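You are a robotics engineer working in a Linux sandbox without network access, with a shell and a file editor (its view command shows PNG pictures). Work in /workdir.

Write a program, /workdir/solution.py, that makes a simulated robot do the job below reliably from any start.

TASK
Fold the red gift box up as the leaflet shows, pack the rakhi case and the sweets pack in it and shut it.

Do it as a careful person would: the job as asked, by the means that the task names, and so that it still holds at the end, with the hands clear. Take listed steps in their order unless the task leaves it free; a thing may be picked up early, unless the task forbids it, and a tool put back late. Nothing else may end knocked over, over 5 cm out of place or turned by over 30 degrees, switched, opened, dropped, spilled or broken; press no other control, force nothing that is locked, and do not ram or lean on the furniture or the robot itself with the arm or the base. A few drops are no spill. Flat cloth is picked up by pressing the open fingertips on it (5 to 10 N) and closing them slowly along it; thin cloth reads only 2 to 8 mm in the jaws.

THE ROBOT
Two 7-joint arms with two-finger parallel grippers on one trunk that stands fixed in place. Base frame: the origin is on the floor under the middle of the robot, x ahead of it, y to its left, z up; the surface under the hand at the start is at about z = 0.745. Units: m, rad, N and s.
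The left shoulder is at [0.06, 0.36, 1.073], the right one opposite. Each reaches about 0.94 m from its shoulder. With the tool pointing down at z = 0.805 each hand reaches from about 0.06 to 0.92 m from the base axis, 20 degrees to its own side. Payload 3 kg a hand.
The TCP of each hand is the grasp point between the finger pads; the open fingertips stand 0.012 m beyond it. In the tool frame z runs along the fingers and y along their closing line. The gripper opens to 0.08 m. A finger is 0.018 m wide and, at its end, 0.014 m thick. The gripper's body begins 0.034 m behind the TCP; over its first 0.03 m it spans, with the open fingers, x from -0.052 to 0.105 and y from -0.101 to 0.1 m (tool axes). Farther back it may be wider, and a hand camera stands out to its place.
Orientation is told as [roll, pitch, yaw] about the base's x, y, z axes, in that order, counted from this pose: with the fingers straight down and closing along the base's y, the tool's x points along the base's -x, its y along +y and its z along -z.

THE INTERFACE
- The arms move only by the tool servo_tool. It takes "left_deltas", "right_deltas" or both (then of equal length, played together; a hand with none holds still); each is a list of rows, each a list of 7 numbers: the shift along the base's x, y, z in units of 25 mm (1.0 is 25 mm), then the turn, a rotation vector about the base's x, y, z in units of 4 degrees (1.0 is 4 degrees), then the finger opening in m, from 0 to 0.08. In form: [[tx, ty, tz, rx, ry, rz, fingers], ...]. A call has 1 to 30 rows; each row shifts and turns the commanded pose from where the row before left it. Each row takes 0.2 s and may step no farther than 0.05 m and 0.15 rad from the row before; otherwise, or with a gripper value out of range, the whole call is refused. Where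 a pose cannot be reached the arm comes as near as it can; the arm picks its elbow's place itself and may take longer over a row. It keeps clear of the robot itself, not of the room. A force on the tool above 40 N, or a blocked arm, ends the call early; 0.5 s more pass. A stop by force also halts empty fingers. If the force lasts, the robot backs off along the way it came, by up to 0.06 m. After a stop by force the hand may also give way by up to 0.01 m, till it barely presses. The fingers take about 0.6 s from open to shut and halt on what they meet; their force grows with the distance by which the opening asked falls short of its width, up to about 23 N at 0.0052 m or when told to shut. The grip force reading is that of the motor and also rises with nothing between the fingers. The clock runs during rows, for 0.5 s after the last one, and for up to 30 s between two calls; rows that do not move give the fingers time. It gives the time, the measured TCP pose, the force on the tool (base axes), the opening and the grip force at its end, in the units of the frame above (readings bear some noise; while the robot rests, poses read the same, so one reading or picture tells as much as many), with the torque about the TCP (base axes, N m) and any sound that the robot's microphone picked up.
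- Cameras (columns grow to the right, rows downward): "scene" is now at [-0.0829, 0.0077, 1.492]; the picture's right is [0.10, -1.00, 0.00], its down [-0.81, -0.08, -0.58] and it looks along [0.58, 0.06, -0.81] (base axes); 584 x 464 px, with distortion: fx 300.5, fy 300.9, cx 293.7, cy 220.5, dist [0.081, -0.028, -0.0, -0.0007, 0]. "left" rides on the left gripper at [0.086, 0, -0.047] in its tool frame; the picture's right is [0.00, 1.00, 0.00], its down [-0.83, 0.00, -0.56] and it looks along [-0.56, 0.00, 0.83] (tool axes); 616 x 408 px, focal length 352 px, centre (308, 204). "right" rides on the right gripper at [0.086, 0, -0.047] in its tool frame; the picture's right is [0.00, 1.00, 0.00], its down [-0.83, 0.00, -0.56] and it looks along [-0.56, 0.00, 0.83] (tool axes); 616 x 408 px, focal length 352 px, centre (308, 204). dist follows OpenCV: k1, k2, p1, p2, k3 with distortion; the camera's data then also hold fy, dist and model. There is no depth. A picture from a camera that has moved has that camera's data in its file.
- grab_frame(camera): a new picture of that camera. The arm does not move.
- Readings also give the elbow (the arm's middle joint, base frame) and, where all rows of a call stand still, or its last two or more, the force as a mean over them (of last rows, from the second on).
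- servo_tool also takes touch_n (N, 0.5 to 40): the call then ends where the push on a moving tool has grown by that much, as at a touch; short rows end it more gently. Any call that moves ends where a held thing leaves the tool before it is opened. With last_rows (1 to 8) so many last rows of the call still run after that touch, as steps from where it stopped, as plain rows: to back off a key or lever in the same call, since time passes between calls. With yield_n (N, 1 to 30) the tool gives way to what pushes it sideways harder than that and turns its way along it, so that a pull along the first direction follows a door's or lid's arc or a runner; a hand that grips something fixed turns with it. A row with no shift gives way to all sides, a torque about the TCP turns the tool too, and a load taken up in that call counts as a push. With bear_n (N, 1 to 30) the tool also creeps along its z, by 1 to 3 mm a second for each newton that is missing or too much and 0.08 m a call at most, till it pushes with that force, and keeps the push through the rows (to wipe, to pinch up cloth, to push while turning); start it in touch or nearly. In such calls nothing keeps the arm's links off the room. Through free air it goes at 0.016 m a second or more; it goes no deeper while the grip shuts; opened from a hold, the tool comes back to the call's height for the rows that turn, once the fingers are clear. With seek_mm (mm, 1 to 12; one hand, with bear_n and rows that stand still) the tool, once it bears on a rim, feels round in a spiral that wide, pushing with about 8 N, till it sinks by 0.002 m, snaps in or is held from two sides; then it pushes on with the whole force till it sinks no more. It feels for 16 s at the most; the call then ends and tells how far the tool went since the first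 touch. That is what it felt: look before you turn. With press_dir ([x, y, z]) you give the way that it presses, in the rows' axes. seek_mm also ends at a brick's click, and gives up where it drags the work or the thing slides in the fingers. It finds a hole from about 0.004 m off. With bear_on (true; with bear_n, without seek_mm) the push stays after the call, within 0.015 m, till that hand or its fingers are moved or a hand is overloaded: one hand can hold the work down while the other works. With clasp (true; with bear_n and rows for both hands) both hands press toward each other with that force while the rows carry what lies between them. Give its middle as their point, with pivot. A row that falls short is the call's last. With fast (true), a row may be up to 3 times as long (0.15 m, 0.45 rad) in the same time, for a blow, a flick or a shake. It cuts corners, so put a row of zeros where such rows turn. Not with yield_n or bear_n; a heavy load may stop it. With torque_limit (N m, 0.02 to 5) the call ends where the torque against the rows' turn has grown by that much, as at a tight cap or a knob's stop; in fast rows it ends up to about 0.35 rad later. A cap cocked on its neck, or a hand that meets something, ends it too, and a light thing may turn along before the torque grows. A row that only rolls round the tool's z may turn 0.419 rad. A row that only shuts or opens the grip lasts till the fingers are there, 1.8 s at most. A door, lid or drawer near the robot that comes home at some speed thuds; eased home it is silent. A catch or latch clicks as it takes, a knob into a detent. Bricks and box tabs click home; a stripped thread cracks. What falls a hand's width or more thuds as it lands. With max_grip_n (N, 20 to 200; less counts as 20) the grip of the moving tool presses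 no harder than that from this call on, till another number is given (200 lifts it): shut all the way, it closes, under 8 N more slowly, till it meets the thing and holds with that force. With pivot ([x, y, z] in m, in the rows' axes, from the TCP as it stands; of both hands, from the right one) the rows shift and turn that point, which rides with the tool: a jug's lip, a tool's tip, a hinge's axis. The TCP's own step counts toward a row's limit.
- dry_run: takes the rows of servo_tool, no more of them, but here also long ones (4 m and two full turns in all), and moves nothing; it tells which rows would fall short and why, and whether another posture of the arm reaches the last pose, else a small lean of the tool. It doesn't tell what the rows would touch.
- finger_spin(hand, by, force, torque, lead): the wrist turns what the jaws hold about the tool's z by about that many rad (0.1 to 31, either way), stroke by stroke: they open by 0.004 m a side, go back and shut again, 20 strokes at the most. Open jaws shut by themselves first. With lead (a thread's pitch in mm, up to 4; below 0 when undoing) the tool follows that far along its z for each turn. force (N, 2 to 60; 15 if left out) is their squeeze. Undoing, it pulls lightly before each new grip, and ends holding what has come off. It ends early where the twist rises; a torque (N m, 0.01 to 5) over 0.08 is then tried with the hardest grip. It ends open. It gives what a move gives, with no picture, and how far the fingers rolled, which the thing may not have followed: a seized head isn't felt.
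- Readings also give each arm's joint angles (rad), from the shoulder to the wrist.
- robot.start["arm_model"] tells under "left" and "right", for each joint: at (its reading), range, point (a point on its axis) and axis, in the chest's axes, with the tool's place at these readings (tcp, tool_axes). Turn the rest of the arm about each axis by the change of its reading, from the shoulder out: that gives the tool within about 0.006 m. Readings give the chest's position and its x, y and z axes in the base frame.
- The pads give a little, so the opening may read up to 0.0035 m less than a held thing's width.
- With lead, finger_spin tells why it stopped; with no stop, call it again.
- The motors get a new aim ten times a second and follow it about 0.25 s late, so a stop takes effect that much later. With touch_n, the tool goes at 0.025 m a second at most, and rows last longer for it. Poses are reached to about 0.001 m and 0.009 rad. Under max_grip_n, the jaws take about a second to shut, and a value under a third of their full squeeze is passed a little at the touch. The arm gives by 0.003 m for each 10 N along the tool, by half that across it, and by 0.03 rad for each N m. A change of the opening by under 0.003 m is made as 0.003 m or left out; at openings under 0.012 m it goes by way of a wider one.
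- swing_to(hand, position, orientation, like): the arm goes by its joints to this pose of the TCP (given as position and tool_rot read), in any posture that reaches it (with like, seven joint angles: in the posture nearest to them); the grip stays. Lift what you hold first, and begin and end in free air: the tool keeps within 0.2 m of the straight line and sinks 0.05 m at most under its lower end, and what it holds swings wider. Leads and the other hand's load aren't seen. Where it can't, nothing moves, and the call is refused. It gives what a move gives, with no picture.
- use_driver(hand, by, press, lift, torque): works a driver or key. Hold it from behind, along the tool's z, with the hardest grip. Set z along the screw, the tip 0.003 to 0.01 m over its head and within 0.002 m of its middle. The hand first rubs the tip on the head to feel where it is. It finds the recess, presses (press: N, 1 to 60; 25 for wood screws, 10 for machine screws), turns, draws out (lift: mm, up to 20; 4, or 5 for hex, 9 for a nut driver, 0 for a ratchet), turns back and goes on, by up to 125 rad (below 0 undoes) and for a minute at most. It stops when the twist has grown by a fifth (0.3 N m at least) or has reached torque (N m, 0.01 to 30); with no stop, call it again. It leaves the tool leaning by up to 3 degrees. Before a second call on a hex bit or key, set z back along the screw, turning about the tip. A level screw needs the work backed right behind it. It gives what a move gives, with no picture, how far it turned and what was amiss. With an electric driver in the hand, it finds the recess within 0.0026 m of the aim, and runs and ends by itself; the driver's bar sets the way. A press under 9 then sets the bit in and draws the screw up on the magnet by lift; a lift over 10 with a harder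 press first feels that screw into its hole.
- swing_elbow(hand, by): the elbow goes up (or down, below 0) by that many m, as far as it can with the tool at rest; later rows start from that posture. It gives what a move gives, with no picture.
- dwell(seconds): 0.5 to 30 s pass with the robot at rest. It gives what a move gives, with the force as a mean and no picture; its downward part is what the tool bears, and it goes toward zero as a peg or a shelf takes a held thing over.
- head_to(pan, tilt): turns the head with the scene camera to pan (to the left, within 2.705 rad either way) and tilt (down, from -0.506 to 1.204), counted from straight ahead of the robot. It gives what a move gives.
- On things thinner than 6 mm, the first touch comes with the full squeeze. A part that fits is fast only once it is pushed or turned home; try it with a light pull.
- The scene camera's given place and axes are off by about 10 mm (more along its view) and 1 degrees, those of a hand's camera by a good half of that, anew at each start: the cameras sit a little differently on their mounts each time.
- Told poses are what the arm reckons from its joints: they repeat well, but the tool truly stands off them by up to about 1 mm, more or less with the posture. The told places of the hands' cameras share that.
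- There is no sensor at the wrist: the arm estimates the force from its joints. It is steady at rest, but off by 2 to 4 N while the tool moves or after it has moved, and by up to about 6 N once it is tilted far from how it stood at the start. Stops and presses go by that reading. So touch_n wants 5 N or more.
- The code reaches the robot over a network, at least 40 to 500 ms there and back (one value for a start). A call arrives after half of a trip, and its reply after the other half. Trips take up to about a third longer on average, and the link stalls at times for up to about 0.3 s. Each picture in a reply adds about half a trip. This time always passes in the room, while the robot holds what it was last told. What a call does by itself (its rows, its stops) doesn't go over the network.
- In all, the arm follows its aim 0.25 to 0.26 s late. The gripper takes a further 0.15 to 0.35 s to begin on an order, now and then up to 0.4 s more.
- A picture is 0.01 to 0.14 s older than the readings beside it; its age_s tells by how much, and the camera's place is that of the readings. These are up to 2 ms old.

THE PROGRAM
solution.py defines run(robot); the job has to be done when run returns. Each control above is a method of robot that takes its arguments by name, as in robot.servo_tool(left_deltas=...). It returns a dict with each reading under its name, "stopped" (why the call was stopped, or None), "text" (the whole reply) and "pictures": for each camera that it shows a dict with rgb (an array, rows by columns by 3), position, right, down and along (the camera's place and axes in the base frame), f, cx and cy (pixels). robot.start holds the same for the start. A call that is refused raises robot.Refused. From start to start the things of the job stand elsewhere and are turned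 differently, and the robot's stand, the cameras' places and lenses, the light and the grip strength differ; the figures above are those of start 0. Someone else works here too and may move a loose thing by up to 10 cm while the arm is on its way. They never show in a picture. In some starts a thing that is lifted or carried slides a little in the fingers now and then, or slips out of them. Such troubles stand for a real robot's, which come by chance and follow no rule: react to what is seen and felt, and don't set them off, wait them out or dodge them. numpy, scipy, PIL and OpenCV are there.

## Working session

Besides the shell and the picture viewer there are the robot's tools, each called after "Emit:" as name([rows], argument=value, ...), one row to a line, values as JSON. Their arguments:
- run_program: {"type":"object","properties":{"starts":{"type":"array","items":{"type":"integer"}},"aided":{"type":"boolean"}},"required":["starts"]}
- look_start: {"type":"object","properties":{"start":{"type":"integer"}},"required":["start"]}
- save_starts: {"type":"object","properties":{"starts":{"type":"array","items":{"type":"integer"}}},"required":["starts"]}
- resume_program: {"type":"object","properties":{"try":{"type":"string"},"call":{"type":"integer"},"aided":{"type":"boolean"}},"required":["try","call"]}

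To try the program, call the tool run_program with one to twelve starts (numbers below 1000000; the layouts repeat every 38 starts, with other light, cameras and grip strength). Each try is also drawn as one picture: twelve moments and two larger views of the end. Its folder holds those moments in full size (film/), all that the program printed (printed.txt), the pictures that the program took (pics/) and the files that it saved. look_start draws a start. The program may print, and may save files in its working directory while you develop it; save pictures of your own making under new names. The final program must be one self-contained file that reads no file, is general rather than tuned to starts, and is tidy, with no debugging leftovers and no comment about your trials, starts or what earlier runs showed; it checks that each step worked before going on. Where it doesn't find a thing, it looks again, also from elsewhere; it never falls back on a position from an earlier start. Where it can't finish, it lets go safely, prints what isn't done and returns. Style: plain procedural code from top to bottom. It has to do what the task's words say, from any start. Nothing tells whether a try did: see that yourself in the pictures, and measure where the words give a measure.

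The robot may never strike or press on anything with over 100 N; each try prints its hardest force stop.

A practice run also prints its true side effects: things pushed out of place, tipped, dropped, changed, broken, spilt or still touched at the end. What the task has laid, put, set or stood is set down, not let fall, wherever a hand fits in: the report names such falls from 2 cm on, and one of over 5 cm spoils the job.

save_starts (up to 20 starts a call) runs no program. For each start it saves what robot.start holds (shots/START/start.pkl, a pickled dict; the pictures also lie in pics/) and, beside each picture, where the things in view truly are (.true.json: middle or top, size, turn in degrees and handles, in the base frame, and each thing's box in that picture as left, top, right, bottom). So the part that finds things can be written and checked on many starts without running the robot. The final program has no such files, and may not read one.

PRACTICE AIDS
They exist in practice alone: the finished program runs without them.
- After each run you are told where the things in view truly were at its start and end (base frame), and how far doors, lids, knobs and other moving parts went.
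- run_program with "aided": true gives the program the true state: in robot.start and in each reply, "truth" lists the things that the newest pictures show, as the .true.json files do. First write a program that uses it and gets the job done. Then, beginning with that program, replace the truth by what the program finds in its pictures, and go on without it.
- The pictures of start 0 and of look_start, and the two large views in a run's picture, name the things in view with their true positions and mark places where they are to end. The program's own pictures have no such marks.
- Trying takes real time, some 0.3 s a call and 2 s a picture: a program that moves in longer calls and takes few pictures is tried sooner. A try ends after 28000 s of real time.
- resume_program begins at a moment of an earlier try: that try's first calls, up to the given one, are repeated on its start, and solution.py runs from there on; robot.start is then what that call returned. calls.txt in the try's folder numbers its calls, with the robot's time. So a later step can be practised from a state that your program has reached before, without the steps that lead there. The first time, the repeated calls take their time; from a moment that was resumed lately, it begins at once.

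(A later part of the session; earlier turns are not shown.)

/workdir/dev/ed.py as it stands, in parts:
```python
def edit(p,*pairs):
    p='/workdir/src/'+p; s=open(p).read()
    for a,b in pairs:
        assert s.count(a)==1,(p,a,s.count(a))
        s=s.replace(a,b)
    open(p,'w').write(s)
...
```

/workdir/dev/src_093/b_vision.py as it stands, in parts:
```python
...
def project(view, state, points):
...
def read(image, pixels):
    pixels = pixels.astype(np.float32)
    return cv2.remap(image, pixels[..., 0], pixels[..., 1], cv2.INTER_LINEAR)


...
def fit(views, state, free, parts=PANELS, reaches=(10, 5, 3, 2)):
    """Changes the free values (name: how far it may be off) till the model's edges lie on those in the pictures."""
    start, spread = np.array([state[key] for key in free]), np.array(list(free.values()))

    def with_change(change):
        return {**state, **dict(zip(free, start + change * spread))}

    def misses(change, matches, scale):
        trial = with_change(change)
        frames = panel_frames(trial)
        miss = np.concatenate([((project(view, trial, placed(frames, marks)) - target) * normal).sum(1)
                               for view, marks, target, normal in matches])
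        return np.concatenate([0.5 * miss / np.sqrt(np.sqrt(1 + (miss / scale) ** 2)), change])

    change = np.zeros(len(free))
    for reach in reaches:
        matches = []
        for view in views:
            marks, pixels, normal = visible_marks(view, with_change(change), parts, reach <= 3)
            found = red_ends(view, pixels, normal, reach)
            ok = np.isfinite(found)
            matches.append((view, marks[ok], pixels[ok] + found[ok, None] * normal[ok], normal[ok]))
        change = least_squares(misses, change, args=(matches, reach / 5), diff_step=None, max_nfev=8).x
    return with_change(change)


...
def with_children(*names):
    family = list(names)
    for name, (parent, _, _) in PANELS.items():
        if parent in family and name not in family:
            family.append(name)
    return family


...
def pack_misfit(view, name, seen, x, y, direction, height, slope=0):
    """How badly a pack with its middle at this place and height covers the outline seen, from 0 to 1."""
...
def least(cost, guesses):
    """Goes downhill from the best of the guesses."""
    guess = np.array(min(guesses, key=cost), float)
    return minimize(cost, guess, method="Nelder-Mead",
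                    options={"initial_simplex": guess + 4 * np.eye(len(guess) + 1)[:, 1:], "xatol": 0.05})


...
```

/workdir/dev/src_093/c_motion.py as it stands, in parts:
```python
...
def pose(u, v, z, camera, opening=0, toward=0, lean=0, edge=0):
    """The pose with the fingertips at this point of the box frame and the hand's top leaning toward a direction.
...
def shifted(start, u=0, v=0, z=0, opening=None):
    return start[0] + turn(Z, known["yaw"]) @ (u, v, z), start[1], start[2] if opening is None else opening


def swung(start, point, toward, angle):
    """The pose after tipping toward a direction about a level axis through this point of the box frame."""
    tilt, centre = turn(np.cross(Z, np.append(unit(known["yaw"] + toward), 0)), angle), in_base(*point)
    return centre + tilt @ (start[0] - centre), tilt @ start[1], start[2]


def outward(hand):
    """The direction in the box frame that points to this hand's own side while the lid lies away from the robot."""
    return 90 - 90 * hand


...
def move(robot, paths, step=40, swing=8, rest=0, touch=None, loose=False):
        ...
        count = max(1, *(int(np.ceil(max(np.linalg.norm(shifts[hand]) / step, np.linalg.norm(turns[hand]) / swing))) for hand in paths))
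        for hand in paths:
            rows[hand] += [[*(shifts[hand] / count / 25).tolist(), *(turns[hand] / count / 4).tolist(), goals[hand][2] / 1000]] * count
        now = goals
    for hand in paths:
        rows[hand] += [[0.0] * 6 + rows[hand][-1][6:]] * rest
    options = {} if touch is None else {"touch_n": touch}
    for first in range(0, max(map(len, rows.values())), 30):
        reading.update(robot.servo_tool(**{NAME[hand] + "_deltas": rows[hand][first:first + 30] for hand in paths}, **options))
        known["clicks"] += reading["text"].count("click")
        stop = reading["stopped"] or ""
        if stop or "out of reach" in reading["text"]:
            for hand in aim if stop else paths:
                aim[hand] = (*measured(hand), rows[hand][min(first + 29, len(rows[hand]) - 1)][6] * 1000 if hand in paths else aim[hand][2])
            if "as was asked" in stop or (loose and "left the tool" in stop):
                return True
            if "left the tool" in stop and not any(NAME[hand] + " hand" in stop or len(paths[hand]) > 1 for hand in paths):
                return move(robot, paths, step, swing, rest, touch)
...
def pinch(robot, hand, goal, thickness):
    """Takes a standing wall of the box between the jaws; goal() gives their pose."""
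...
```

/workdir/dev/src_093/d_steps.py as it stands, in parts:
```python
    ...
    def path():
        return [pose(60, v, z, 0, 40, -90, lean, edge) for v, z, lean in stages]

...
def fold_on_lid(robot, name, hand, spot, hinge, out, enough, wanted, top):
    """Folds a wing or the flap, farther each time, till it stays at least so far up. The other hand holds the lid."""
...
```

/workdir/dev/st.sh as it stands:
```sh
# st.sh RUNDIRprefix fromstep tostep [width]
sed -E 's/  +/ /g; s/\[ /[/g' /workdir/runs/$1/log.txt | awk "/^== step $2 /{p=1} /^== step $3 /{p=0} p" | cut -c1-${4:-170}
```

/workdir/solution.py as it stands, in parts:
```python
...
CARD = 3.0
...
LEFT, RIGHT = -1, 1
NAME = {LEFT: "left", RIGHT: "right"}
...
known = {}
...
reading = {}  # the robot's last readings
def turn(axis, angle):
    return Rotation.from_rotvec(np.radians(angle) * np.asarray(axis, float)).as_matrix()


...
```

```bash
cd /workdir && sed -n 1,340p src/d_steps.py
```

```text
# ---------------------------------------------------------------- getting ready

def look_around(robot):
    """Finds the blank and the table's edge and, from many views of the blank, how each camera sits on its mount."""
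    for attempt in range(3):
        reading.update(robot.head_to(pan=(0, 0.25, -0.25)[attempt], tilt=0.95))
        travel(robot, {hand: aside(hand) for hand in NAME})
        views = [snap(robot, "scene")]
        rough = find_blank(views[0])
        if rough is None:
            continue
        known.update({key: rough[key] for key in POSE})
        x, y, _ = in_base(0, 60, 0)
        close = []
        for hand in NAME:
            for camera in (180 + 10 * hand, 180 + 90 * hand, 180 + 160 * hand):
                for group, out, height in ((views, 165 * unit(camera), 250), (close, 40 * unit(camera), 100)):
                    travel(robot, {hand: over(min(x + out[0], 620), y + out[1], height, camera)})
                    group.append(snap(robot, NAME[hand]))
            travel(robot, {hand: aside(hand)})
        free = {**POSE, **mount_errors(*CAMERAS)}
        state = fit(views, search(views[1:], known, PANELS, 60, 10), free, reaches=(24, 16, 10, 6, 4))
        state = fit(views + close, state, free, reaches=(10, 6, 4, 3, 2))
        if all(found > 0.45 * expected for found, expected in (agreement([view], state) for view in views)):
            known.update(state)
            known["edge"] = find_table_edge(views[0])
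            if known["edge"] is not None:
                return
    raise RuntimeError("the blank or the table's edge cannot be found")


def seek_pack(robot, hand, name):
    """Looks for a pack on the table with the head's camera and then with the hands'."""
    travel(robot, {side: aside(side) for side in NAME})
    for camera in ("scene", NAME[hand], NAME[-hand]):
        place = find_pack(snap(robot, camera), name)
        if place is not None:
            return place
    for x, y in ((380, 420), (560, 420), (560, 150), (380, 150)):
        travel(robot, {hand: over(x, -y * hand, 290, 180 + 90 * hand)})
        place = find_pack(snap(robot, NAME[hand]), name)
        if place is not None:
            return place
    raise RuntimeError(f"the {name} cannot be found")


def pick(robot, hand, name, place):
    """Grips a pack across its width, gently, and raises it just off the table."""
    across = PACKS[name][1]
    for attempt in range(6):
        place = seek_pack(robot, hand, name) if place is None else place
        middle = 180 + 45 * hand
        camera = middle + wrapped(2 * (place[2] - middle)) / 2
        back = (35, 90, -15)[attempt % 3] * unit(camera)
        travel(robot, {hand: over(place[0] + back[0], place[1] + back[1], 110, camera)})
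        place = find_pack(snap(robot, NAME[hand]), name)
        if place is None:
            continue
        camera += wrapped(2 * (place[2] - camera)) / 2
        move(robot, {hand: [over(place[0], place[1], (60, 100)[attempt % 2], camera)]}, step=20)
        again = find_pack(snap(robot, NAME[hand]), name)
        if again is None or np.linalg.norm(again[:2] - place[:2]) > 6:
            place = again
            continue
        glide(robot, {hand: [over(place[0], place[1], 55, camera)]}, step=10)
        if not move(robot, {hand: [over(place[0], place[1], PACK_GRIP, camera)]}, step=5, touch=8):
            jaws(robot, hand, across - 4)
            if holds(hand, name):
                move(robot, {hand: [shifted(aim[hand], z=8)]}, step=4)
                return
        jaws(robot, hand, 80)
        place = None
    raise RuntimeError(f"the {name} cannot be gripped")


def holds(hand, name):
    return PACKS[name][1] - 3.2 < width(hand) < PACKS[name][1] + 3


def carry(robot, hand, name, path):
    """Carries a pack along a path; tells whether it is still in the jaws."""
    move(robot, {hand: [(place, axes, PACKS[name][1] - 4) for place, axes, _ in path]}, step=14, swing=5, loose=True)
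    return holds(hand, name)


def set_down(robot, hand, height):
    """Lowers a pack till it bears on something, at most to this height; returns how far above that it stands."""
    place, axes, opening = aim[hand]
    goal = TABLE + height + PACK_GRIP + TIP
    move(robot, {hand: [(np.append(place[:2], goal - 0.5), axes, opening)]}, step=4, touch=8, loose=True)
    return aim[hand][0][2] - goal


def clear_table(robot):
    """Sets each pack down far out on its own side, unless it lies there already."""
    for name, hand in OWNER.items():
        for attempt in range(5):
            place = seek_pack(robot, hand, name)
            spot = (max(known["edge"] + 120, 440), -375 * hand)
            if -hand * place[1] > 345 and place[0] < spot[0] + 70:
                break
            pick(robot, hand, name, place)
            if carry(robot, hand, name, [over(*spot, PACK_GRIP + 8, 180)]):
                set_down(robot, hand, 0)
            jaws(robot, hand, 80)
        else:
            raise RuntimeError(f"the {name} cannot be moved out of the way")


def work_place(yaw=-90):
    """Where the floor's middle is to lie. Once the front is locked, the lid lies away (yaw -90) or more to the right."""
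    if yaw != -90:
        return np.array([max(known["edge"] + 125, 440), 60])
    return np.array([max(known["edge"] + 90, 400) if known["locked"] else max(known["edge"] + 165, 485), 0])


def in_place(shift, angle):
    return abs(wrapped(known["yaw"] + 90)) < angle and np.linalg.norm((known["x"], known["y"]) - work_place()) < shift


def plan_slide(goal):
    """The notch for each hand and the turn that bring the blank farthest toward its place, with the arms in reach
    and side by side all the way."""
    start, wanted = in_base(0, 55, 0)[:2], wrapped(-90 - known["yaw"])

    def room(notches, angle, share):
        spots = {hand: start + share * (goal - start) + (turn(Z, known["yaw"] + share * angle) @ (u, v - 55, 0))[:2]
                 for hand, (u, v, _) in notches.items()}
        reaches = [np.linalg.norm(from_shoulder(hand, spot)) for hand, spot in spots.items()]
        return min(spots[LEFT][1] - spots[RIGHT][1] - 150, REACH - max(reaches), min(reaches) - 300)

    plans = [(dict(zip(hands, pair)), angle) for pair in NOTCHES for hands in ((LEFT, RIGHT), (RIGHT, LEFT))
             for angle in np.linspace(wanted, 0, 13)]
    rooms = [min(room(*plan, share) for share in (0, 0.25, 0.5, 0.75, 1)) for plan in plans]
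    return plans[int(np.argmax([abs(angle) + (0.05 if space > 0 else 20) * space for (_, angle), space in zip(plans, rooms)]))]


def square_up(robot):
    """Slides the blank till it lies straight ahead, lid away, steering it by two opposite notches of its outline."""
    goal = work_place() + (55, 0)
    for attempt in range(7):
        if in_place(16, 5):
            return
        notches, angle = plan_slide(goal)

        def fingers(z, gap):
            return {hand: shifted(pose(u, v, z, camera), gap * np.sign(u), gap * np.sign(v)) for hand, (u, v, camera) in notches.items()}

        travel(robot, fingers(90, 3))
        glance(robot, RIGHT)
        glide(robot, {hand: [fingers(12, 3)[hand]] for hand in NAME})
        move(robot, {hand: [fingers(1.3, 3)[hand], fingers(1.3, 0)[hand]] for hand in NAME}, step=4)
        slide(robot, NAME, (0, 55), goal, angle)
        move(robot, {hand: [shifted(aim[hand], z=10)] for hand in NAME}, step=4)
        survey(robot)
    raise RuntimeError("the blank does not slide into place")


# ---------------------------------------------------------------- folding the tray

def crease_side(robot, side):
    """Gives a side its first bend: one hand holds it down, and a rubber pad lifts the blank by its other edge."""
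    other = NAME[-side] + " side"
    pin(robot, side, lambda: pose(99 * side, 0, CARD, outward(side), 80, outward(side), 21, FINGER_HALF_WIDTH))
    reach, rise = (163, 0) + 45 * unit(known[other])

    def lifter(angle, gap):
        out, up = (reach + gap) * unit(angle)
        return pose(side * (81.5 - out), 0, up + max(rise - 6, 0.2), -90, 50, outward(-side), 3.5, 25)

    travel(robot, {-side: shifted(lifter(0, 8), z=70)})
    glide(robot, {-side: [shifted(lifter(0, 8), z=12)]})
    move(robot, {-side: [lifter(0, 5), lifter(0, -6), lifter(0, -6)]}, step=3)
    move(robot, {-side: [lifter(angle, -6) for angle in (0.4, 1, 2, 3, 4, 6, 8, 10, 12, 14, 16, 18, 20, 22)]}, step=8)
    wait(robot, 6)
    move(robot, {-side: [lifter(angle, -6) for angle in (20, 18, 16, 14)] + [lifter(13, -2.5)]}, step=6)
    lift_off(robot, side)
    survey(robot, span("left side", 0, 30), span("right side", 0, 30))


def pusher(hinge, out, length, angle):
    """Shut fingertips behind a panel of this length that has risen by this angle. Its crease passes through hinge,
    and flat it pointed in the direction out. While it is low they lean in under its edge and bear against it."""
    lean = np.interp(angle, (12, 30, 150, 178), (10, 19, 19, 8))
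    overlap = np.interp(angle, (20, 30, 75), (4, 4.5, 9))
    squeeze = np.interp(angle, (10, 15, 30, 75), (2, 3, 3, 0))
    if angle < 90 - lean:
        tip = (length - squeeze) * unit(angle) - overlap * unit(90 - lean)
    else:
        tip = (length - overlap) * unit(angle)
    reach, height = tip + CARD / 2 * (unit(angle - 90) + (0, 1))
    return pose(*(hinge + reach * unit(out)), max(height, 18 * np.sin(np.radians(lean))), out, 0, out, lean, -FINGER_HALF_WIDTH)


def fold(robot, hand, hinge, out, length, start, top):
    """Folds a panel from the angle start to the angle top and holds it there, as card springs back by nearly half."""
    first = max(start - 25, 10)
    angles = [first] + [angle for angle in (15, 20, 30, 45, 60, 75, 90, 105, 120, 135, 150, 165) if first < angle < top] + [top]
    approach(robot, hand, shifted(pusher(hinge, out, length, first), *(8 * unit(out))))
    path = [pusher(hinge, out, length, angle) for angle in angles]
    glide(robot, {hand: [shifted(path[0], *(8 * unit(out)), 12)]})
    move(robot, {hand: [shifted(path[0], *(6 * unit(out)))]}, step=4)
    move(robot, {hand: path}, step=6)
    wait(robot, 7)
    move(robot, {hand: [pusher(hinge, out, length, angle) for angle in np.linspace(top, 0.42 * top, 7)[1:]]}, step=12)
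    move(robot, {hand: [shifted(aim[hand], *(15 * unit(out)), 60)]})


def hold_floor(robot, hand, u):
    pin(robot, hand, lambda: pose(u * hand, 0, CARD, outward(hand), 80))


def raise_sides(robot):
    """Leaflet step 2."""
    for attempt in range(5):
        side = RIGHT if known["right side"] <= known["left side"] else LEFT
        if known[NAME[side] + " side"] > 5.5 or known[NAME[-side] + " side"] > 30:
            break
        crease_side(robot, side)
    for side in (RIGHT, LEFT):
        name, top = NAME[side] + " side", 146
        for attempt in range(5):
            if known[name] > 86:
                break
            if known[name] > 50:
                top = min(top + (88 - known[name]) / 0.6, 168)
            hold_floor(robot, -side, 50)
            fold(robot, side, (81.5 * side, 0), outward(side), 45, known[name], top)
            lift_off(robot, -side)
            survey(robot, span(name, 0, 105), *(span(NAME[side] + ear, -45, 10) for ear in (" front ear", " back ear")))
        if known[name] < 82:
            raise RuntimeError(f"the {name} does not stay up")


def ear_pusher(side, end, angle):
    """Shut fingertips behind the front (end -1) or back (end 1) ear at this angle. As the ear crosses the floor's
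    slot they slide up and toward its crease, which draws the side outward and keeps the ear from dropping in."""
    slope, radius, z = (np.interp(angle, EAR_SWEEP[0], row) for row in EAR_SWEEP[1:])
    behind = CARD / 2 + np.abs(unit(angle)) @ (FINGER_HALF_WIDTH, FINGER_THICKNESS)
    inward, along = radius * unit(90 - angle) + behind * unit(180 - angle)
    return pose(side * (80 + 41 * unit(slope)[0] - inward), end * (73 + along), z, outward(side), 0, outward(side), 10)


def fold_ear(robot, side, end, top):
    """Sweeps an ear round its upright crease to the angle top and back."""
    start = known[f"{NAME[side]} {'front' if end < 0 else 'back'} ear"] - 25
    approach(robot, side, ear_pusher(side, end, start), 70)
    glide(robot, {side: [shifted(ear_pusher(side, end, start), z=32)]})
    move(robot, {side: [ear_pusher(side, end, angle) for angle in np.linspace(start, top, 23)]}, step=8)
    wait(robot, 2)
    back = [ear_pusher(side, end, angle) for angle in np.linspace(top, 65, 7)[1:]]
    move(robot, {side: back + [shifted(back[-1], u=12 * side, z=32), shifted(back[-1], u=60 * side, z=60)]}, step=15)


def straighten_side(robot, side):
    """Pushes a side upright again; folding its ears presses it outward."""
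    path = [pusher((81.5 * side, 0), outward(side), 45, angle) for angle in (55, 70, 85, 94, 85, 70, 55)]
    travel(robot, {side: shifted(path[0], z=40)})
    move(robot, {side: path + [shifted(path[0], z=40)]}, step=8)


def turn_ears_in(robot):
    """Leaflet step 3."""
    for side in (LEFT, RIGHT):
        wall = NAME[side] + " side"
        ears = {1: NAME[side] + " back ear", -1: NAME[side] + " front ear"}
        for top in (150, 158, 166, None):
            open_ends = [end for end in ears if known[ears[end]] < 75]
            if not open_ends or top is None:
                break
            hold_floor(robot, -side, 58)
            for end in open_ends:
                fold_ear(robot, side, end, top + 10 * (end > 0))
                known.update({ears[end]: 85, wall: 80})
            straighten_side(robot, side)
            lift_off(robot, -side)
            survey(robot, span(wall, 60, 95), *(span(ear, -30, 115) for ear in ears.values()))
        if min(known[ear] for ear in ears.values()) < 72:
            raise RuntimeError(f"the {NAME[side]} ears do not stay in")


def front_shapes():
    """The shapes to try for the three panels of the front: locked, or sprung open by more or less."""
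    angles = [(wall, top, inner) for wall in range(0, 66, 5) for top in range(0, 61, 15) for inner in range(0, 76, 15)
              if max(top, inner) <= 2 * wall - 30 or top == inner == 0]
    return [dict(zip(("front wall", "wall top", "inner wall"), shape)) for shape in angles + [(90, 90, 90)]]


def crease_front(robot):
    """Gives the front its first bend: it is held down while the tray is tipped toward it by a back ear."""
    pin(robot, LEFT, lambda: pose(-60, -138, CARD, 180, 33))
    pinch(robot, RIGHT, lambda: pose(55, 74, 12, 0, 30), CARD)
    tip_box(robot, RIGHT, (0, -76.5, CARD / 2), -90, 35)
    release(robot, RIGHT)
    survey(robot, front_shapes(), v=0)


def roll_over(robot):
    """One finger raises the front wall and rolls the rest over its top; the jaws then close on both walls."""
    for side in NAME:
        if known[NAME[side] + " side"] < 85:
            pin(robot, -side, lambda: pose(-58 * side, 85, CARD, outward(-side), 80))
            straighten_side(robot, side)
            lift_off(robot, -side)
    pin(robot, LEFT, lambda: pose(-66, 85, CARD, 180, 80, 180, 12, FINGER_HALF_WIDTH))
    stages, edge = (FRONT_REROLL, 20) if known["wall top"] + known["inner wall"] > 75 else (FRONT_ROLL, -20 - FINGER_THICKNESS)

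    def path():
        return [pose(60, v, z, 0, 40, -90, lean, edge) for v, z, lean in stages]

    approach(robot, RIGHT, path()[0], 70)
    glide(robot, {RIGHT: path()[:1]})
    move(robot, {RIGHT: path()[1:]}, step=5)
    for v, z, opening in FRONT_SQUEEZE:
        move(robot, {RIGHT: [pose(60, v, z, 0, opening)]}, step=4, rest=2, loose=True)
    lift_off(robot, LEFT)


def press_tabs_home(robot):
    """With both walls between the right hand's jaws, the left hand presses on their top."""
    top = pose(-58, -72, 50, 180)
    if reading["right_joint angles"][2] > 0.8:
        with suppress(robot.Refused):
            reading.update(robot.swing_elbow(hand="right", by=0.1))
    glide(robot, {LEFT: [shifted(top, z=80), shifted(top, z=12)]})
    move(robot, {LEFT: [top]}, step=4)
    press(robot, LEFT, 12)
    jaws(robot, RIGHT, 0)
    jaws(robot, RIGHT, 14)
    press(robot, LEFT, PIN_FORCE)
    release(robot, RIGHT)
    lift_off(robot, LEFT)


def roll_front(robot):
    """Leaflet steps 4 to 6. The front is locked when it stands upright and both tabs have been heard to click."""
    for attempt in range(6):
        known["locked"] = known["front wall"] > 84 and known["clicks"] >= (2 if attempt < 4 else 0)
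        if known["locked"]:
            return
```

```bash
cd /workdir && sed -n 341,700p src/d_steps.py
```

```text
        if known["front wall"] < 10:
            crease_front(robot)
            continue
        if known["front wall"] > 84:
            pinch(robot, RIGHT, lambda: pose(60, -73, 7, 0, 32), 9.7)
            jaws(robot, RIGHT, 12.5)
            travel(robot, {LEFT: pose(-80, -72, 150, 180)})
        else:
            known["clicks"] = 0
            roll_over(robot)
        press_tabs_home(robot)
        survey(robot, front_shapes(), *spans("side", 65, 95), v=0)
    raise RuntimeError("the front wall does not lock")


# ---------------------------------------------------------------- folding the lid

def hold_front(robot, hand, u=45, z=26):
    """Grips the front wall, and sets the tray down on its floor if it has rocked back."""
    def grip(angle):
        return swung(pose(u * hand, -73.2, z, outward(hand), 32), BACK_CREASE, 90, angle)

    rock = known["rocked"] * known["back wall"]
    pinch(robot, hand, lambda: grip(rock), 9.7)
    if rock:
        arc = [shifted(grip(angle), opening=0) for angle in np.linspace(rock, 0, 10)]
        move(robot, {hand: arc[:-3]}, step=12)
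        known["rocked"] = 0
        if move(robot, {hand: arc[-3:]}, step=4, touch=14):
            release(robot, hand)
            hold_front(robot, hand, u, z)


def face_lid(robot, yaw):
    """Slides the box, which the right hand holds, to where it is worked at this yaw."""
    slide(robot, (RIGHT,), (0, 0), work_place(yaw), wrapped(yaw - known["yaw"]))


def lid_shapes():
    return [span("back wall", 0, 60), span("lid", -5, 15)]


def place_box(robot, yaw, raise_lid=False):
    """Turns the box to this yaw. With raise_lid it is first tipped onto its back wall, after which the lid stands open."""
    hold_front(robot, RIGHT, 40, 9 if raise_lid else 26)
    if raise_lid:
        face_lid(robot, -135)
        tip_box(robot, RIGHT, BACK_CREASE, 90, 88)
    face_lid(robot, yaw)
    release(robot, RIGHT)
    survey(robot, *lid_shapes())


def crease_lid(robot):
    """Gives the wings and the flap their first bends: each is held down while the tray is tipped toward it."""
    place_box(robot, -90)
    for name, hand, spot, hinge, toward, top in (
            ("right wing", RIGHT, (89, 205, CARD, 0, 40), (83, 0, 0), 0, 40),
            ("flap", RIGHT, (58, 277, CARD, 90, 0, 0, 14, FINGER_THICKNESS), (0, 264.8, CARD / 2), 90, 30),
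            ("left wing", LEFT, (-89, 205, CARD, 180, 40), (-83, 0, 0), 180, 40)):
        for attempt in range(3):
            if known[name] > 9:
                break
            hold_front(robot, -hand, 60, 20)
            pin(robot, hand, lambda: pose(*spot))
            tip_box(robot, -hand, hinge, toward, top + 4 * attempt)
            release(robot, -hand)
            survey(robot, span(name, 0, 35), v=150)
        if known[name] < 7:
            raise RuntimeError(f"the {name} takes no bend")


def raise_back(robot):
    """Leaflet step 7."""
    for attempt in range(3):
        place_box(robot, -90, raise_lid=True)
        if known["back wall"] > 25:
            return
    raise RuntimeError("the back wall does not rise")


def pin_lid(robot, hand, u, v, camera):
    """Presses the open lid down on the table; the tray rocks up as it goes."""
    slope = 0 if known["rocked"] else known["back wall"] + known["lid"]
    approach(robot, hand, pose(u, v, CARD, camera, 60), 150)
    path = [pose(u, 76.5 + (v - 76.5) * unit(angle)[0], CARD + (v - 40) * unit(angle)[1], camera, 60)
            for angle in np.linspace(slope + 10, 0, 12)]
    glide(robot, {hand: path[:1]})
    move(robot, {hand: path[1:]}, step=6)
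    known["rocked"] = 1
    press(robot, hand, PIN_FORCE)


def fold_on_lid(robot, name, hand, spot, hinge, out, enough, wanted, top):
    """Folds a wing or the flap, farther each time, till it stays at least so far up. The other hand holds the lid."""
    for attempt in range(4):
        if known[name] >= enough:
            return
        if known[name] > 0.4 * top:
            top = min(top + (wanted - known[name]) / 0.55, 178)
        pin_lid(robot, -hand, *spot)
        fold(robot, hand, hinge, out, 36.5, known[name], top)
        move(robot, {-hand: [shifted(aim[-hand], z=14)]}, step=3)
        move(robot, {-hand: [shifted(aim[-hand], z=100)]}, step=12)
        survey(robot, *lid_shapes(), span(name, 0, 115), v=150)
    if known[name] < enough - 4:
        raise RuntimeError(f"the {name} does not stay up")


def fold_wings(robot):
    """Leaflet step 8, the wings."""
    for side in (RIGHT, LEFT):
        fold_on_lid(robot, NAME[side] + " wing", side, (-50 * side, 200, outward(-side)), (77 * side, 205), outward(side), 89, 94, 164)


def fold_flap(robot):
    """Leaflet step 8, the flap. It is left short of square, so that it springs against the front wall and holds the lid."""
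    place_box(robot, -180)
    fold_on_lid(robot, "flap", RIGHT, (0, 150, -90), (0, 264.8), 90, 52, 62, 110)
    place_box(robot, -90, raise_lid=True)


# ---------------------------------------------------------------- packing and shutting

def seat_in_tray(robot, hand, name):
    """u of the middle and v of the back of a pack that lies flat on the box's floor, or None."""
    travel(robot, {hand: pose(0, SEAT[name], 115, outward(hand), 80), -hand: aside(-hand)})
    place = find_pack(snap(robot, NAME[hand]), name, CARD)
    if place is None:
        return None
    u, v, _ = in_box(np.array([place[0], place[1], TABLE]))
    half = np.abs(turn(Z, place[2] - known["yaw"])) @ PACKS[name] / 2
    return (u, v + half[1]) if abs(u) + half[0] < 84 and abs(v) + half[1] < 80 else None


def holding(hand, name, u, z):
    """The pose that holds a pack in line with its seat, this far out on the hand's side and this high."""
    return pose(hand * u, SEAT[name], PACK_GRIP + z, outward(hand), PACKS[name][1] - 4)


def leave_pack(robot, hand, name):
    jaws(robot, hand, PACKS[name][1] + 6)
    move(robot, {hand: [shifted(aim[hand], z=50)]}, step=12)


def lay_flat(robot, hand, name, u, v):
    """If the pack near this place leans on a wall, grips it just over the wall's height, takes it off and swings it
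    down about its lower end, on that end's side of the wall. Tells whether it did lean."""
    views = []
    for camera in (-90, outward(hand)):
        travel(robot, {hand: pose(u, v, 150, camera, 80)})
        views.append(snap(robot, NAME[hand]))
    found = find_leaning_pack(views, name)
    if found is None or (found[3] < 26 and abs(found[4]) < 10):
        return False
    length, across, thickness = PACKS[name]
    middle, uphill, slope = np.append(found[:2], TABLE + found[3]), found[2] + 180 * (found[4] > 0), abs(found[4])
    along = turn(Z, uphill) @ turn(Y, -slope) @ X
    reach = length / 2 + np.clip((51 - found[3]) / max(along[2], 0.1), 0, 18)
    lower_end, own = middle - length / 2 * along, known["yaw"] + outward(hand)
    x, y, z = lower_end + reach * along
    grip = over(x, y, z - TABLE - 3, own + wrapped(2 * (uphill - own)) / 2, across + 16)
    inside, way = abs(in_box(lower_end)[0]) < 80, np.sign(unit(uphill - own)[0])
    arc = []
    for angle in np.linspace(slope, 0, 8):
        out, up = reach * unit(angle) + thickness / 2 * unit(angle + 90) - (reach, thickness / 2)
        arc.append(holding(hand, name, (6 if inside else 210) + way * out, CARD * inside + up))
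    glide(robot, {hand: [shifted(grip, z=60)]})
    if not move(robot, {hand: [grip]}, step=5, touch=8):
        jaws(robot, hand, across - 4)
        if carry(robot, hand, name, [shifted(grip, z=6), (np.append(arc[0][0][:2], grip[0][2] + 6), *arc[0][1:])]):
            move(robot, {hand: arc}, step=4, touch=15, loose=True)
    leave_pack(robot, hand, name)
    return True


def put_in_tray(robot, name):
    """Carries a pack low over the table, just over a side wall, and sets it down on the box's floor.

    If it does not go down there, it is set down beside the box again."""
    place = seek_pack(robot, OWNER[name], name)
    u, v, _ = in_box(np.array([place[0], place[1], TABLE]))
    hand, beside = RIGHT if u > 0 else LEFT, 110 + PACKS[name][0] / 2
    if abs(u) < beside and (lay_flat(robot, hand, name, u, v) or max(abs(u), abs(v)) < 80):
        return
    pick(robot, hand, name, place)
    path = [holding(hand, name, *point) for point in ((beside + 30, 8), (beside, 8), (beside, 52), (0, 52))]
    if carry(robot, hand, name, path) and set_down(robot, hand, CARD) > 8 and holds(hand, name):
        if carry(robot, hand, name, [holding(hand, name, 0, 54), holding(hand, name, beside + 90, 54)]):
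            set_down(robot, hand, 0)
    leave_pack(robot, hand, name)


def push_forward(robot, hand, u, back):
    """Two fingers slide the pack whose back stands at v = back toward the front wall, to make room behind it."""
    def fingers(v, z):
        return pose(np.clip(u, -8, 8), v + FINGER_HALF_WIDTH, z, -90, 40)

    travel(robot, {hand: fingers(back + 7, 100)})
    glide(robot, {hand: [fingers(back + 7, 35)]})
    if not move(robot, {hand: [fingers(back + 7, 10)]}, step=5, touch=8):
        move(robot, {hand: [fingers(-12, 10), fingers(-6, 10)]}, step=4)
    move(robot, {hand: [shifted(aim[hand], z=50)]}, step=12)


def pack_all(robot):
    """Lays the rakhi case along the front wall and the sweets behind it."""
    for name, hand in OWNER.items():
        for attempt in range(8):
            seat = seat_in_tray(robot, hand, name)
            if seat is None:
                put_in_tray(robot, name)
            elif name == "rakhi case" and seat[1] > -4:
                push_forward(robot, hand, *seat)
            else:
                break
            survey(robot, *lid_shapes())
            if not in_place(35, 10):
                place_box(robot, -90)
        else:
            raise RuntimeError(f"the {name} does not lie in the box")


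def lid_pusher(wall, lid, distance, lean):
    """The right hand's forward finger behind the lid, at this distance from the lid's crease."""
    slope = wall + lid
    reach = LID * unit(slope) - (LID - distance) * unit(90 - lean) if slope < 90 - lean else distance * unit(slope)
    v, z = (76.5, CARD / 2) + WALL * unit(wall) + CARD / 2 * unit(slope - 90) + reach
    return pose(0, v, z, 0, 70, 90, lean, -35 - FINGER_THICKNESS)


def lid_hook(lid, v=77.3, lean=30):
    """The right hand with one finger behind the back wall, at v, and the other on the lid, which stands at this angle."""
    slope = unit(90 - lid)
    z = max(WALL + CARD / 2 + (CARD / 2 + (76.5 - v + ahead * unit(lean)[0]) * slope[1]) / slope[0] - ahead * unit(lean)[1]
            for ahead in (70, 70 + FINGER_THICKNESS))
    return pose(0, v, z, 0, 70, 90, lean, 35)


def lid_clamp(lid, opening=70, wall=90, sink=4):
    """The right hand with the end of one finger pressing on the lid's crease and the other on the lid."""
    v, z = (76.5, CARD / 2) + WALL * unit(wall) + CARD / 2 * unit(lid)
    return pose(0, v, z - sink, 0, opening, 90, 91 - lid, (opening + FINGER_THICKNESS) / 2)


def front_fingers(v, z):
    return pose(0, v, z, -90, 50, -90, 30, -FINGER_HALF_WIDTH)


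def flap_tucker(lid, flap, distance, gap=0):
    """The left hand's fingertips in front of the flap, at this distance from its crease."""
    crease = (76.5, WALL + CARD / 2) + LID * unit(90 + lid)
    return front_fingers(*(crease + distance * unit(90 + lid + flap) + (CARD / 2 + gap) * unit(lid + flap)))


def shut_shapes():
    """The shapes to try for the back wall and the lid, from open to shut."""
    return [{"back wall": wall, "lid": lid} for wall in range(22, 91, 4) for lid in range(0, 96, 4) if lid <= max(2 * wall - 40, 0)]


def swing_lid_over(robot):
    """The right hand brings the open lid over, while the left backs the box up. Returns the way it holds the lid.

    A lid that is bent already is pushed at its crease, or its wings would come down on the ears."""
    hold_front(robot, RIGHT, 40)
    face_lid(robot, -180)
    release(robot, RIGHT)
    survey(robot, shut_shapes(), span("flap", 40, 100))
    pin(robot, LEFT, lambda: pose(0, -73, WALL + CARD, -90))
    lift_off(robot, LEFT)
    travel(robot, {RIGHT: shifted(lid_pusher(*LID_SWING[0]), v=30, z=90), LEFT: front_fingers(-100, 100)})
    glance(robot, LEFT)
    glide(robot, {RIGHT: [shifted(lid_pusher(*LID_SWING[0]), v=30)], LEFT: [front_fingers(-92, 32)]})
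    move(robot, {LEFT: [front_fingers(-78.5, 32)]}, step=5)
    away = [front_fingers(-120, 35), front_fingers(-125, 65)]
    if known["lid"] < 25:
        move(robot, {RIGHT: [lid_pusher(*stage) for stage in LID_SWING]}, step=8)
        glide(robot, {LEFT: away}, step=15)
        move(robot, {RIGHT: [lid_hook(56, 83, 32), lid_hook(64, 81), lid_hook(70, 80)]}, step=5)
        return lid_hook
    move(robot, {RIGHT: [lid_clamp(51, 0, wall, 0) for wall in range(40, 91, 10)] + [lid_clamp(54, 0)]}, step=8, rest=2)
    move(robot, {RIGHT: [lid_clamp(61, 0), lid_clamp(68, 0)], LEFT: away}, step=10)
    move(robot, {RIGHT: [lid_clamp(70, opening) for opening in range(14, 71, 7)]}, step=3)
    return lid_clamp


def reach_over_lid(robot):
    """Brings both hands to a lid that rests just short of shut. Returns the way the right hand is to hold it."""
    travel(robot, {RIGHT: shifted(lid_hook(64, 90), z=50), LEFT: front_fingers(-125, 100)})
    glance(robot, LEFT)
    glide(robot, {RIGHT: [lid_hook(64, 88)], LEFT: [front_fingers(-125, 65)]})
    move(robot, {RIGHT: [lid_hook(70, 80)]}, step=5)
    return lid_hook


def tuck_flap(robot, hold):
    """The right hand lowers the lid, while the left bends the flap in till its edge is well down behind the front wall."""
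    move(robot, {RIGHT: [hold(71)]}, step=5, rest=1)
    move(robot, {LEFT: [flap_tucker(71, 55, 28, 4)]}, step=10)
    move(robot, {LEFT: [flap_tucker(71, flap, 28) for flap in (65, 80, 95, 104)]}, step=4, rest=1)
    move(robot, {RIGHT: [hold(75), hold(78), hold(82)],
                 LEFT: [flap_tucker(75, 104, 23), flap_tucker(78, 104, 17), flap_tucker(80, 100, 12.5)]}, step=3, rest=1)
    move(robot, {LEFT: [shifted(aim[LEFT], v=-40, z=10)]}, step=6)
    move(robot, {RIGHT: [hold(85), hold(90)]}, step=3, touch=18)
    wait(robot, 8)
    move(robot, {RIGHT: [shifted(aim[RIGHT], v=6, z=12)]}, step=3)
    move(robot, {RIGHT: [shifted(aim[RIGHT], v=40, z=30)]}, step=10)
    known["flap"] = 90


def shut_lid(robot):
    """Leaflet step 9."""
    for attempt in range(5):
        slope = known["back wall"] + known["lid"]
        if slope > 175 and known["back wall"] > 80:
            return
        tuck_flap(robot, swing_lid_over(robot) if slope < 150 else reach_over_lid(robot))
        survey(robot, shut_shapes(), v=0)
    raise RuntimeError("the lid does not stay shut")
```

```bash
cd /workdir && bash dev/st.sh 093_start37 9 9 190 | head -70; cat dev/s.sh; cat dev/mk.py | head -70
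```

```text
# summary of last run (or $1): only trouble lines
cd /workdir; date; n=$(ls runs | tail -1 | cut -c1-3); for d in runs/${1:-$n}_*; do echo "## $d"; sed -E 's/  +/ /g; s/\[ /[/g' $d/log.txt | grep -E 'FAIL|STOP|NOTE|END|ok=0.[0-6]' | grep -v 'click, click' | grep -v 'as was as' | cut -c1-${2:-200}; done
"""mk.py [first last rundir-prefix] [-v a,b]  -> solution.py with dev hook;  mk.py final -> plain"""
import sys,glob
a=sys.argv[1:]; V=[]
if '-v' in a: i=a.index('-v'); V=a[i+1].split(','); a=a[:i]
MF=5
if '-f' in a: i=a.index('-f'); MF=int(a[i+1]); a=a[:i]+a[i+2:]
NTH=0
if '-n' in a: i=a.index('-n'); NTH=int(a[i+1]); a=a[:i]+a[i+2:]
XF=None
if '-x' in a: i=a.index('-x'); XF=a[i+1]; a=a[:i]+a[i+2:]
src=''.join(open(f).read() for f in sorted(glob.glob('/workdir/src/?_*.py')))
if a!=['final']:
    first,last=(int(a[0]),int(a[1])) if a else (0,99); res=None
    if first:
        d=glob.glob('/workdir/runs/'+a[2]+'*')[0]; res=[eval(l)[1] for l in open(d+'/states.txt') if eval(l)[0]==first][NTH]; print('resume',d.split('/')[-1],'call',res[3])
    src+=f'\n\nFIRST,LAST,VERBOSE,MAXFAIL={first},{last},{V},{MF}\nRESUME={res!r}\n'+open('/workdir/dev/hook.py').read()
if XF: src+=open('/workdir/dev/'+XF).read()+'\nSTEPS[FIRST]=("exp",_exp,STEPS[FIRST][2])\n'
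import symtable,builtins,ast
def _undef(src):
    t=symtable.symtable(src,'s','exec'); top={x.get_name() for x in t.get_symbols() if x.is_assigned() or x.is_imported() or x.is_namespace()}; used=set()
    def w(t):
        for x in t.get_symbols():
            if x.is_referenced() and x.is_global(): used.add(x.get_name())
        for c in t.get_children(): w(c)
    w(t); used|={x.get_name() for x in t.get_symbols() if x.is_referenced()}
    bad=used-top-set(dir(builtins)); assert not bad,bad
    if a==['final']: print('unused:',top-used)
_undef(src)
import shutil,time; shutil.copytree('/workdir/src','/workdir/dev/bak/'+time.strftime('%d_%H%M%S'),dirs_exist_ok=True)
compile(src,'solution.py','exec'); open('/workdir/solution.py','w').write(src)
```

```bash
cd /workdir && cat dev/st.sh; sed -E 's/  +/ /g' runs/093_start37/log.txt | awk '/^#46[0-9]|^#47[0-9]|^#48[0-5]/' | cut -c1-220 | head -40; ls runs/093_start37 runs/093_start37/pics | head -20; cat dev/pm.py
```

```text
# st.sh RUNDIRprefix fromstep tostep [width]
sed -E 's/  +/ /g; s/\[ /[/g' /workdir/runs/$1/log.txt | awk "/^== step $2 /{p=1} /^== step $3 /{p=0} p" | cut -c1-${4:-170}
#475 t=883 survey ok=0.12 box(463,71,-174) err(-7.1,3.7,5.9) BW=29 LID=0/-0 FL=62/63 0.4s
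#475 t=883 survey ok=0.92 box(471,58,-180) err(0.2,0.4,-0.1) BW=31 LID=0/-0 FL=64/63 0.8s
runs/093_start37:
calls.txt
film
film.png
log.txt
pics
printed.txt
solution.py
states.txt

runs/093_start37/pics:
000_left.json
000_left.png
000_right.json
000_right.png
000_scene.json
000_scene.png
003_scene.json
003_scene.png
007_left.json
"""pm.py RUNDIR call... -> /tmp/m.png (pictures by call number)"""
import sys,cv2,numpy as np,glob,os
def pics_by_call(d):
    calls=[int(l.split()[0]) for l in open(d+'/calls.txt') if 'grab_frame' in l]
    ps=sorted(glob.glob(d+'/pics/*.png'),key=lambda p:int(os.path.basename(p).split('_')[0]))
    return dict(zip(calls[::-1],ps[::-1])),len(calls),len(ps)
if __name__=='__main__':
    m,a,b=pics_by_call(sys.argv[1]); print(a,b)
    ims=[]
    for c in sys.argv[2:]:
        p=m[int(c)]; i=cv2.resize(cv2.imread(p),(500,331)); cv2.putText(i,c+' '+os.path.basename(p),(5,18),0,0.6,(255,255,0),2); ims.append(i)
    while len(ims)%3: ims.append(ims[0]*0)
    cv2.imwrite('/tmp/m.png',np.vstack([np.hstack(ims[i:i+3]) for i in range(0,len(ims),3)]))
```

```bash
cd /workdir && sed -i 's/, diff_step=None//' src/b_vision.py && python3 dev/mk.py final && wc -l solution.py && awk '{ if (length($0) > 135) print FILENAME": "FNR": "length($0) }' solution.py; grep -n "open(\|truth\|import os\|pickle\|print(" solution.py; python3 -m pyflakes solution.py 2>/dev/null | head
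```

```text
unused: {'run'}
1462 solution.py
solution.py: 289: 138
solution.py: 517: 136
solution.py: 530: 140
solution.py: 883: 137
solution.py: 1409: 142
1456:                print(f"Trouble while {what}: {trouble}.")
1458:            print("Not done:", ", ".join(name for name, _, _ in STEPS[index:]) + ".")
1462:    print("The box is folded, packed and shut.")
```

```bash
cd /workdir && awk '{ if (length($0) > 128) print FILENAME":"FNR": "length($0)": "$0 }' src/*.py
```

```text
src/b_vision.py:189: 138:         blur = [cv2.GaussianBlur((view["purity"] > 0.3).astype(np.float32), (0, 0), shift / (60 if view["name"] == "scene" else 25) + 0.5)
src/b_vision.py:195: 130:             score = sum(read(red, project(view, state, grid + points @ turn(Z, yaw).T)).mean(1) for view, red in zip(views, blur))
src/b_vision.py:223: 132:     parts = creases if "side" in creases[0] else [name for name in with_children(*creases) if name in creases or name not in unsure]
src/b_vision.py:296: 130:     colour = cv2.morphologyEx(((tint > 1) | (glare & (tint > 0.35))).astype(np.uint8), cv2.MORPH_CLOSE, np.ones((5, 5), np.uint8))
src/b_vision.py:328: 131:         best = least(lambda place: pack_misfit(view, name, seen, *place, height), [(*middle, angle) for angle in range(0, 180, 6)])
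src/c_motion.py:69: 136:         count = max(1, *(int(np.ceil(max(np.linalg.norm(shifts[hand]) / step, np.linalg.norm(turns[hand]) / swing))) for hand in paths))
src/c_motion.py:71: 135:             rows[hand] += [[*(shifts[hand] / count / 25).tolist(), *(turns[hand] / count / 4).tolist(), goals[hand][2] / 1000]] * count
src/c_motion.py:82: 140:                 aim[hand] = (*measured(hand), rows[hand][min(first + 29, len(rows[hand]) - 1)][6] * 1000 if hand in paths else aim[hand][2])
src/d_steps.py:147: 137:             return {hand: shifted(pose(u, v, z, camera), gap * np.sign(u), gap * np.sign(v)) for hand, (u, v, camera) in notches.items()}
src/d_steps.py:453: 135:         fold_on_lid(robot, NAME[side] + " wing", side, (-50 * side, 200, outward(-side)), (77 * side, 205), outward(side), 89, 94, 164)
src/d_steps.py:598: 132:     return [{"back wall": wall, "lid": lid} for wall in range(22, 91, 4) for lid in range(0, 96, 4) if lid <= max(2 * wall - 40, 0)]
src/e_run.py:12: 142:         pinch(robot, side, lambda: swung(pose(81.5 * side, 0, 15, 90, 30), (81.5 * side, 0, CARD / 2), outward(side), 90 - known[wall]), CARD)
```

```bash
cd /workdir && cat > /tmp/e.py <<'EOF'
import sys; sys.path.insert(0,'/workdir/dev')
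from ed import *
edit('b_vision.py',
('''        blur = [cv2.GaussianBlur((view["purity"] > 0.3).astype(np.float32), (0, 0), shift / (60 if view["name"] == "scene" else 25) + 0.5)
                for view in views]
''','''        blur = [cv2.GaussianBlur((view["purity"] > 0.3).astype(np.float32), (0, 0),
                                 shift / (60 if view["name"] == "scene" else 25) + 0.5) for view in views]
'''),
('''            score = sum(read(red, project(view, state, grid + points @ turn(Z, yaw).T)).mean(1) for view, red in zip(views, blur))
''','''            places = grid + points @ turn(Z, yaw).T
            score = sum(read(red, project(view, state, places)).mean(1) for view, red in zip(views, blur))
'''),
('''    parts = creases if "side" in creases[0] else [name for name in with_children(*creases) if name in creases or name not in unsure]
''','''    family = creases if "side" in creases[0] else with_children(*creases)
    parts = [name for name in family if name in creases or name not in unsure]
'''),
('''    colour = cv2.morphologyEx(((tint > 1) | (glare & (tint > 0.35))).astype(np.uint8), cv2.MORPH_CLOSE, np.ones((5, 5), np.uint8))
''','''    colour = ((tint > 1) | (glare & (tint > 0.35))).astype(np.uint8)
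    colour = cv2.morphologyEx(colour, cv2.MORPH_CLOSE, np.ones((5, 5), np.uint8))
'''),
('''        best = least(lambda place: pack_misfit(view, name, seen, *place, height), [(*middle, angle) for angle in range(0, 180, 6)])
''','''        best = least(lambda place: pack_misfit(view, name, seen, *place, height),
                     [(*middle, angle) for angle in range(0, 180, 6)])
'''))
edit('c_motion.py',
('''        count = max(1, *(int(np.ceil(max(np.linalg.norm(shifts[hand]) / step, np.linalg.norm(turns[hand]) / swing))) for hand in paths))
        for hand in paths:
            rows[hand] += [[*(shifts[hand] / count / 25).tolist(), *(turns[hand] / count / 4).tolist(), goals[hand][2] / 1000]] * count
''','''        needed = max(max(np.linalg.norm(shifts[hand]) / step, np.linalg.norm(turns[hand]) / swing) for hand in paths)
        count = max(1, int(np.ceil(needed)))
        for hand in paths:
            row = [*(shifts[hand] / count / 25).tolist(), *(turns[hand] / count / 4).tolist(), goals[hand][2] / 1000]
            rows[hand] += [row] * count
'''),
('''        reading.update(robot.servo_tool(**{NAME[hand] + "_deltas": rows[hand][first:first + 30] for hand in paths}, **options))
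''','''        batch = {hand: rows[hand][first:first + 30] for hand in paths}
        reading.update(robot.servo_tool(**{NAME[hand] + "_deltas": batch[hand] for hand in paths}, **options))
'''),
('''rows[hand][min(first + 29, len(rows[hand]) - 1)][6] * 1000 if''','''batch[hand][-1][6] * 1000 if'''))
edit('d_steps.py',
('''            return {hand: shifted(pose(u, v, z, camera), gap * np.sign(u), gap * np.sign(v)) for hand, (u, v, camera) in notches.items()}
''','''            return {hand: shifted(pose(u, v, z, camera), gap * np.sign(u), gap * np.sign(v))
                    for hand, (u, v, camera) in notches.items()}
'''),
('''        fold_on_lid(robot, NAME[side] + " wing", side, (-50 * side, 200, outward(-side)), (77 * side, 205), outward(side), 89, 94, 164)
''','''        fold_on_lid(robot, NAME[side] + " wing", side, spot=(-50 * side, 200, outward(-side)), hinge=(77 * side, 205),
                    out=outward(side), enough=89, wanted=94, top=164)
'''),
('''    fold_on_lid(robot, "flap", RIGHT, (0, 150, -90), (0, 264.8), 90, 52, 62, 110)
''','''    fold_on_lid(robot, "flap", RIGHT, spot=(0, 150, -90), hinge=(0, 264.8), out=90, enough=52, wanted=62, top=110)
'''),
('''    return [{"back wall": wall, "lid": lid} for wall in range(22, 91, 4) for lid in range(0, 96, 4) if lid <= max(2 * wall - 40, 0)]
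''','''    return [{"back wall": wall, "lid": lid} for wall in range(22, 91, 4) for lid in range(0, 96, 4)
            if lid <= max(2 * wall - 40, 0)]
'''))
edit('e_run.py',
('''        pinch(robot, side, lambda: swung(pose(81.5 * side, 0, 15, 90, 30), (81.5 * side, 0, CARD / 2), outward(side), 90 - known[wall]), CARD)
''','''        hinge = (81.5 * side, 0, CARD / 2)
        pinch(robot, side, lambda: swung(pose(81.5 * side, 0, 15, 90, 30), hinge, outward(side), 90 - known[wall]), CARD)
'''))
EOF
python3 /tmp/e.py && python3 dev/mk.py final && diff <(cat dev/src_093/?_*.py) solution.py; awk '{ if (length($0) > 128) print FNR": "length($0) }' solution.py; cp solution.py dev/final_v1.py
```

```text
unused: {'run'}
279c279
<         change = least_squares(misses, change, args=(matches, reach / 5), diff_step=None, max_nfev=8).x
---
>         change = least_squares(misses, change, args=(matches, reach / 5), max_nfev=8).x
289,290c289,290
<         blur = [cv2.GaussianBlur((view["purity"] > 0.3).astype(np.float32), (0, 0), shift / (60 if view["name"] == "scene" else 25) + 0.5)
<                 for view in views]
---
>         blur = [cv2.GaussianBlur((view["purity"] > 0.3).astype(np.float32), (0, 0),
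>                                  shift / (60 if view["name"] == "scene" else 25) + 0.5) for view in views]
295c295,296
<             score = sum(read(red, project(view, state, grid + points @ turn(Z, yaw).T)).mean(1) for view, red in zip(views, blur))
---
>             places = grid + points @ turn(Z, yaw).T
>             score = sum(read(red, project(view, state, places)).mean(1) for view, red in zip(views, blur))
323c324,325
<     parts = creases if "side" in creases[0] else [name for name in with_children(*creases) if name in creases or name not in unsure]
---
>     family = creases if "side" in creases[0] else with_children(*creases)
>     parts = [name for name in family if name in creases or name not in unsure]
396c398,399
<     colour = cv2.morphologyEx(((tint > 1) | (glare & (tint > 0.35))).astype(np.uint8), cv2.MORPH_CLOSE, np.ones((5, 5), np.uint8))
---
>     colour = ((tint > 1) | (glare & (tint > 0.35))).astype(np.uint8)
>     colour = cv2.morphologyEx(colour, cv2.MORPH_CLOSE, np.ones((5, 5), np.uint8))
428c431,432
<         best = least(lambda place: pack_misfit(view, name, seen, *place, height), [(*middle, angle) for angle in range(0, 180, 6)])
---
>         best = least(lambda place: pack_misfit(view, name, seen, *place, height),
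>                      [(*middle, angle) for angle in range(0, 180, 6)])
517c521,522
<         count = max(1, *(int(np.ceil(max(np.linalg.norm(shifts[hand]) / step, np.linalg.norm(turns[hand]) / swing))) for hand in paths))
---
>         needed = max(max(np.linalg.norm(shifts[hand]) / step, np.linalg.norm(turns[hand]) / swing) for hand in paths)
>         count = max(1, int(np.ceil(needed)))
519c524,525
<             rows[hand] += [[*(shifts[hand] / count / 25).tolist(), *(turns[hand] / count / 4).tolist(), goals[hand][2] / 1000]] * count
---
>             row = [*(shifts[hand] / count / 25).tolist(), *(turns[hand] / count / 4).tolist(), goals[hand][2] / 1000]
>             rows[hand] += [row] * count
525c531,532
<         reading.update(robot.servo_tool(**{NAME[hand] + "_deltas": rows[hand][first:first + 30] for hand in paths}, **options))
---
>         batch = {hand: rows[hand][first:first + 30] for hand in paths}
>         reading.update(robot.servo_tool(**{NAME[hand] + "_deltas": batch[hand] for hand in paths}, **options))
530c537
<                 aim[hand] = (*measured(hand), rows[hand][min(first + 29, len(rows[hand]) - 1)][6] * 1000 if hand in paths else aim[hand][2])
---
>                 aim[hand] = (*measured(hand), batch[hand][-1][6] * 1000 if hand in paths else aim[hand][2])
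883c890,891
<             return {hand: shifted(pose(u, v, z, camera), gap * np.sign(u), gap * np.sign(v)) for hand, (u, v, camera) in notches.items()}
---
>             return {hand: shifted(pose(u, v, z, camera), gap * np.sign(u), gap * np.sign(v))
>                     for hand, (u, v, camera) in notches.items()}
1189c1197,1198
<         fold_on_lid(robot, NAME[side] + " wing", side, (-50 * side, 200, outward(-side)), (77 * side, 205), outward(side), 89, 94, 164)
---
>         fold_on_lid(robot, NAME[side] + " wing", side, spot=(-50 * side, 200, outward(-side)), hinge=(77 * side, 205),
>                     out=outward(side), enough=89, wanted=94, top=164)
1195c1204
<     fold_on_lid(robot, "flap", RIGHT, (0, 150, -90), (0, 264.8), 90, 52, 62, 110)
---
>     fold_on_lid(robot, "flap", RIGHT, spot=(0, 150, -90), hinge=(0, 264.8), out=90, enough=52, wanted=62, top=110)
1334c1343,1344
<     return [{"back wall": wall, "lid": lid} for wall in range(22, 91, 4) for lid in range(0, 96, 4) if lid <= max(2 * wall - 40, 0)]
---
>     return [{"back wall": wall, "lid": lid} for wall in range(22, 91, 4) for lid in range(0, 96, 4)
>             if lid <= max(2 * wall - 40, 0)]
1409c1419,1420
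<         pinch(robot, side, lambda: swung(pose(81.5 * side, 0, 15, 90, 30), (81.5 * side, 0, CARD / 2), outward(side), 90 - known[wall]), CARD)
---
>         hinge = (81.5 * side, 0, CARD / 2)
>         pinch(robot, side, lambda: swung(pose(81.5 * side, 0, 15, 90, 30), hinge, outward(side), 90 - known[wall]), CARD)
```

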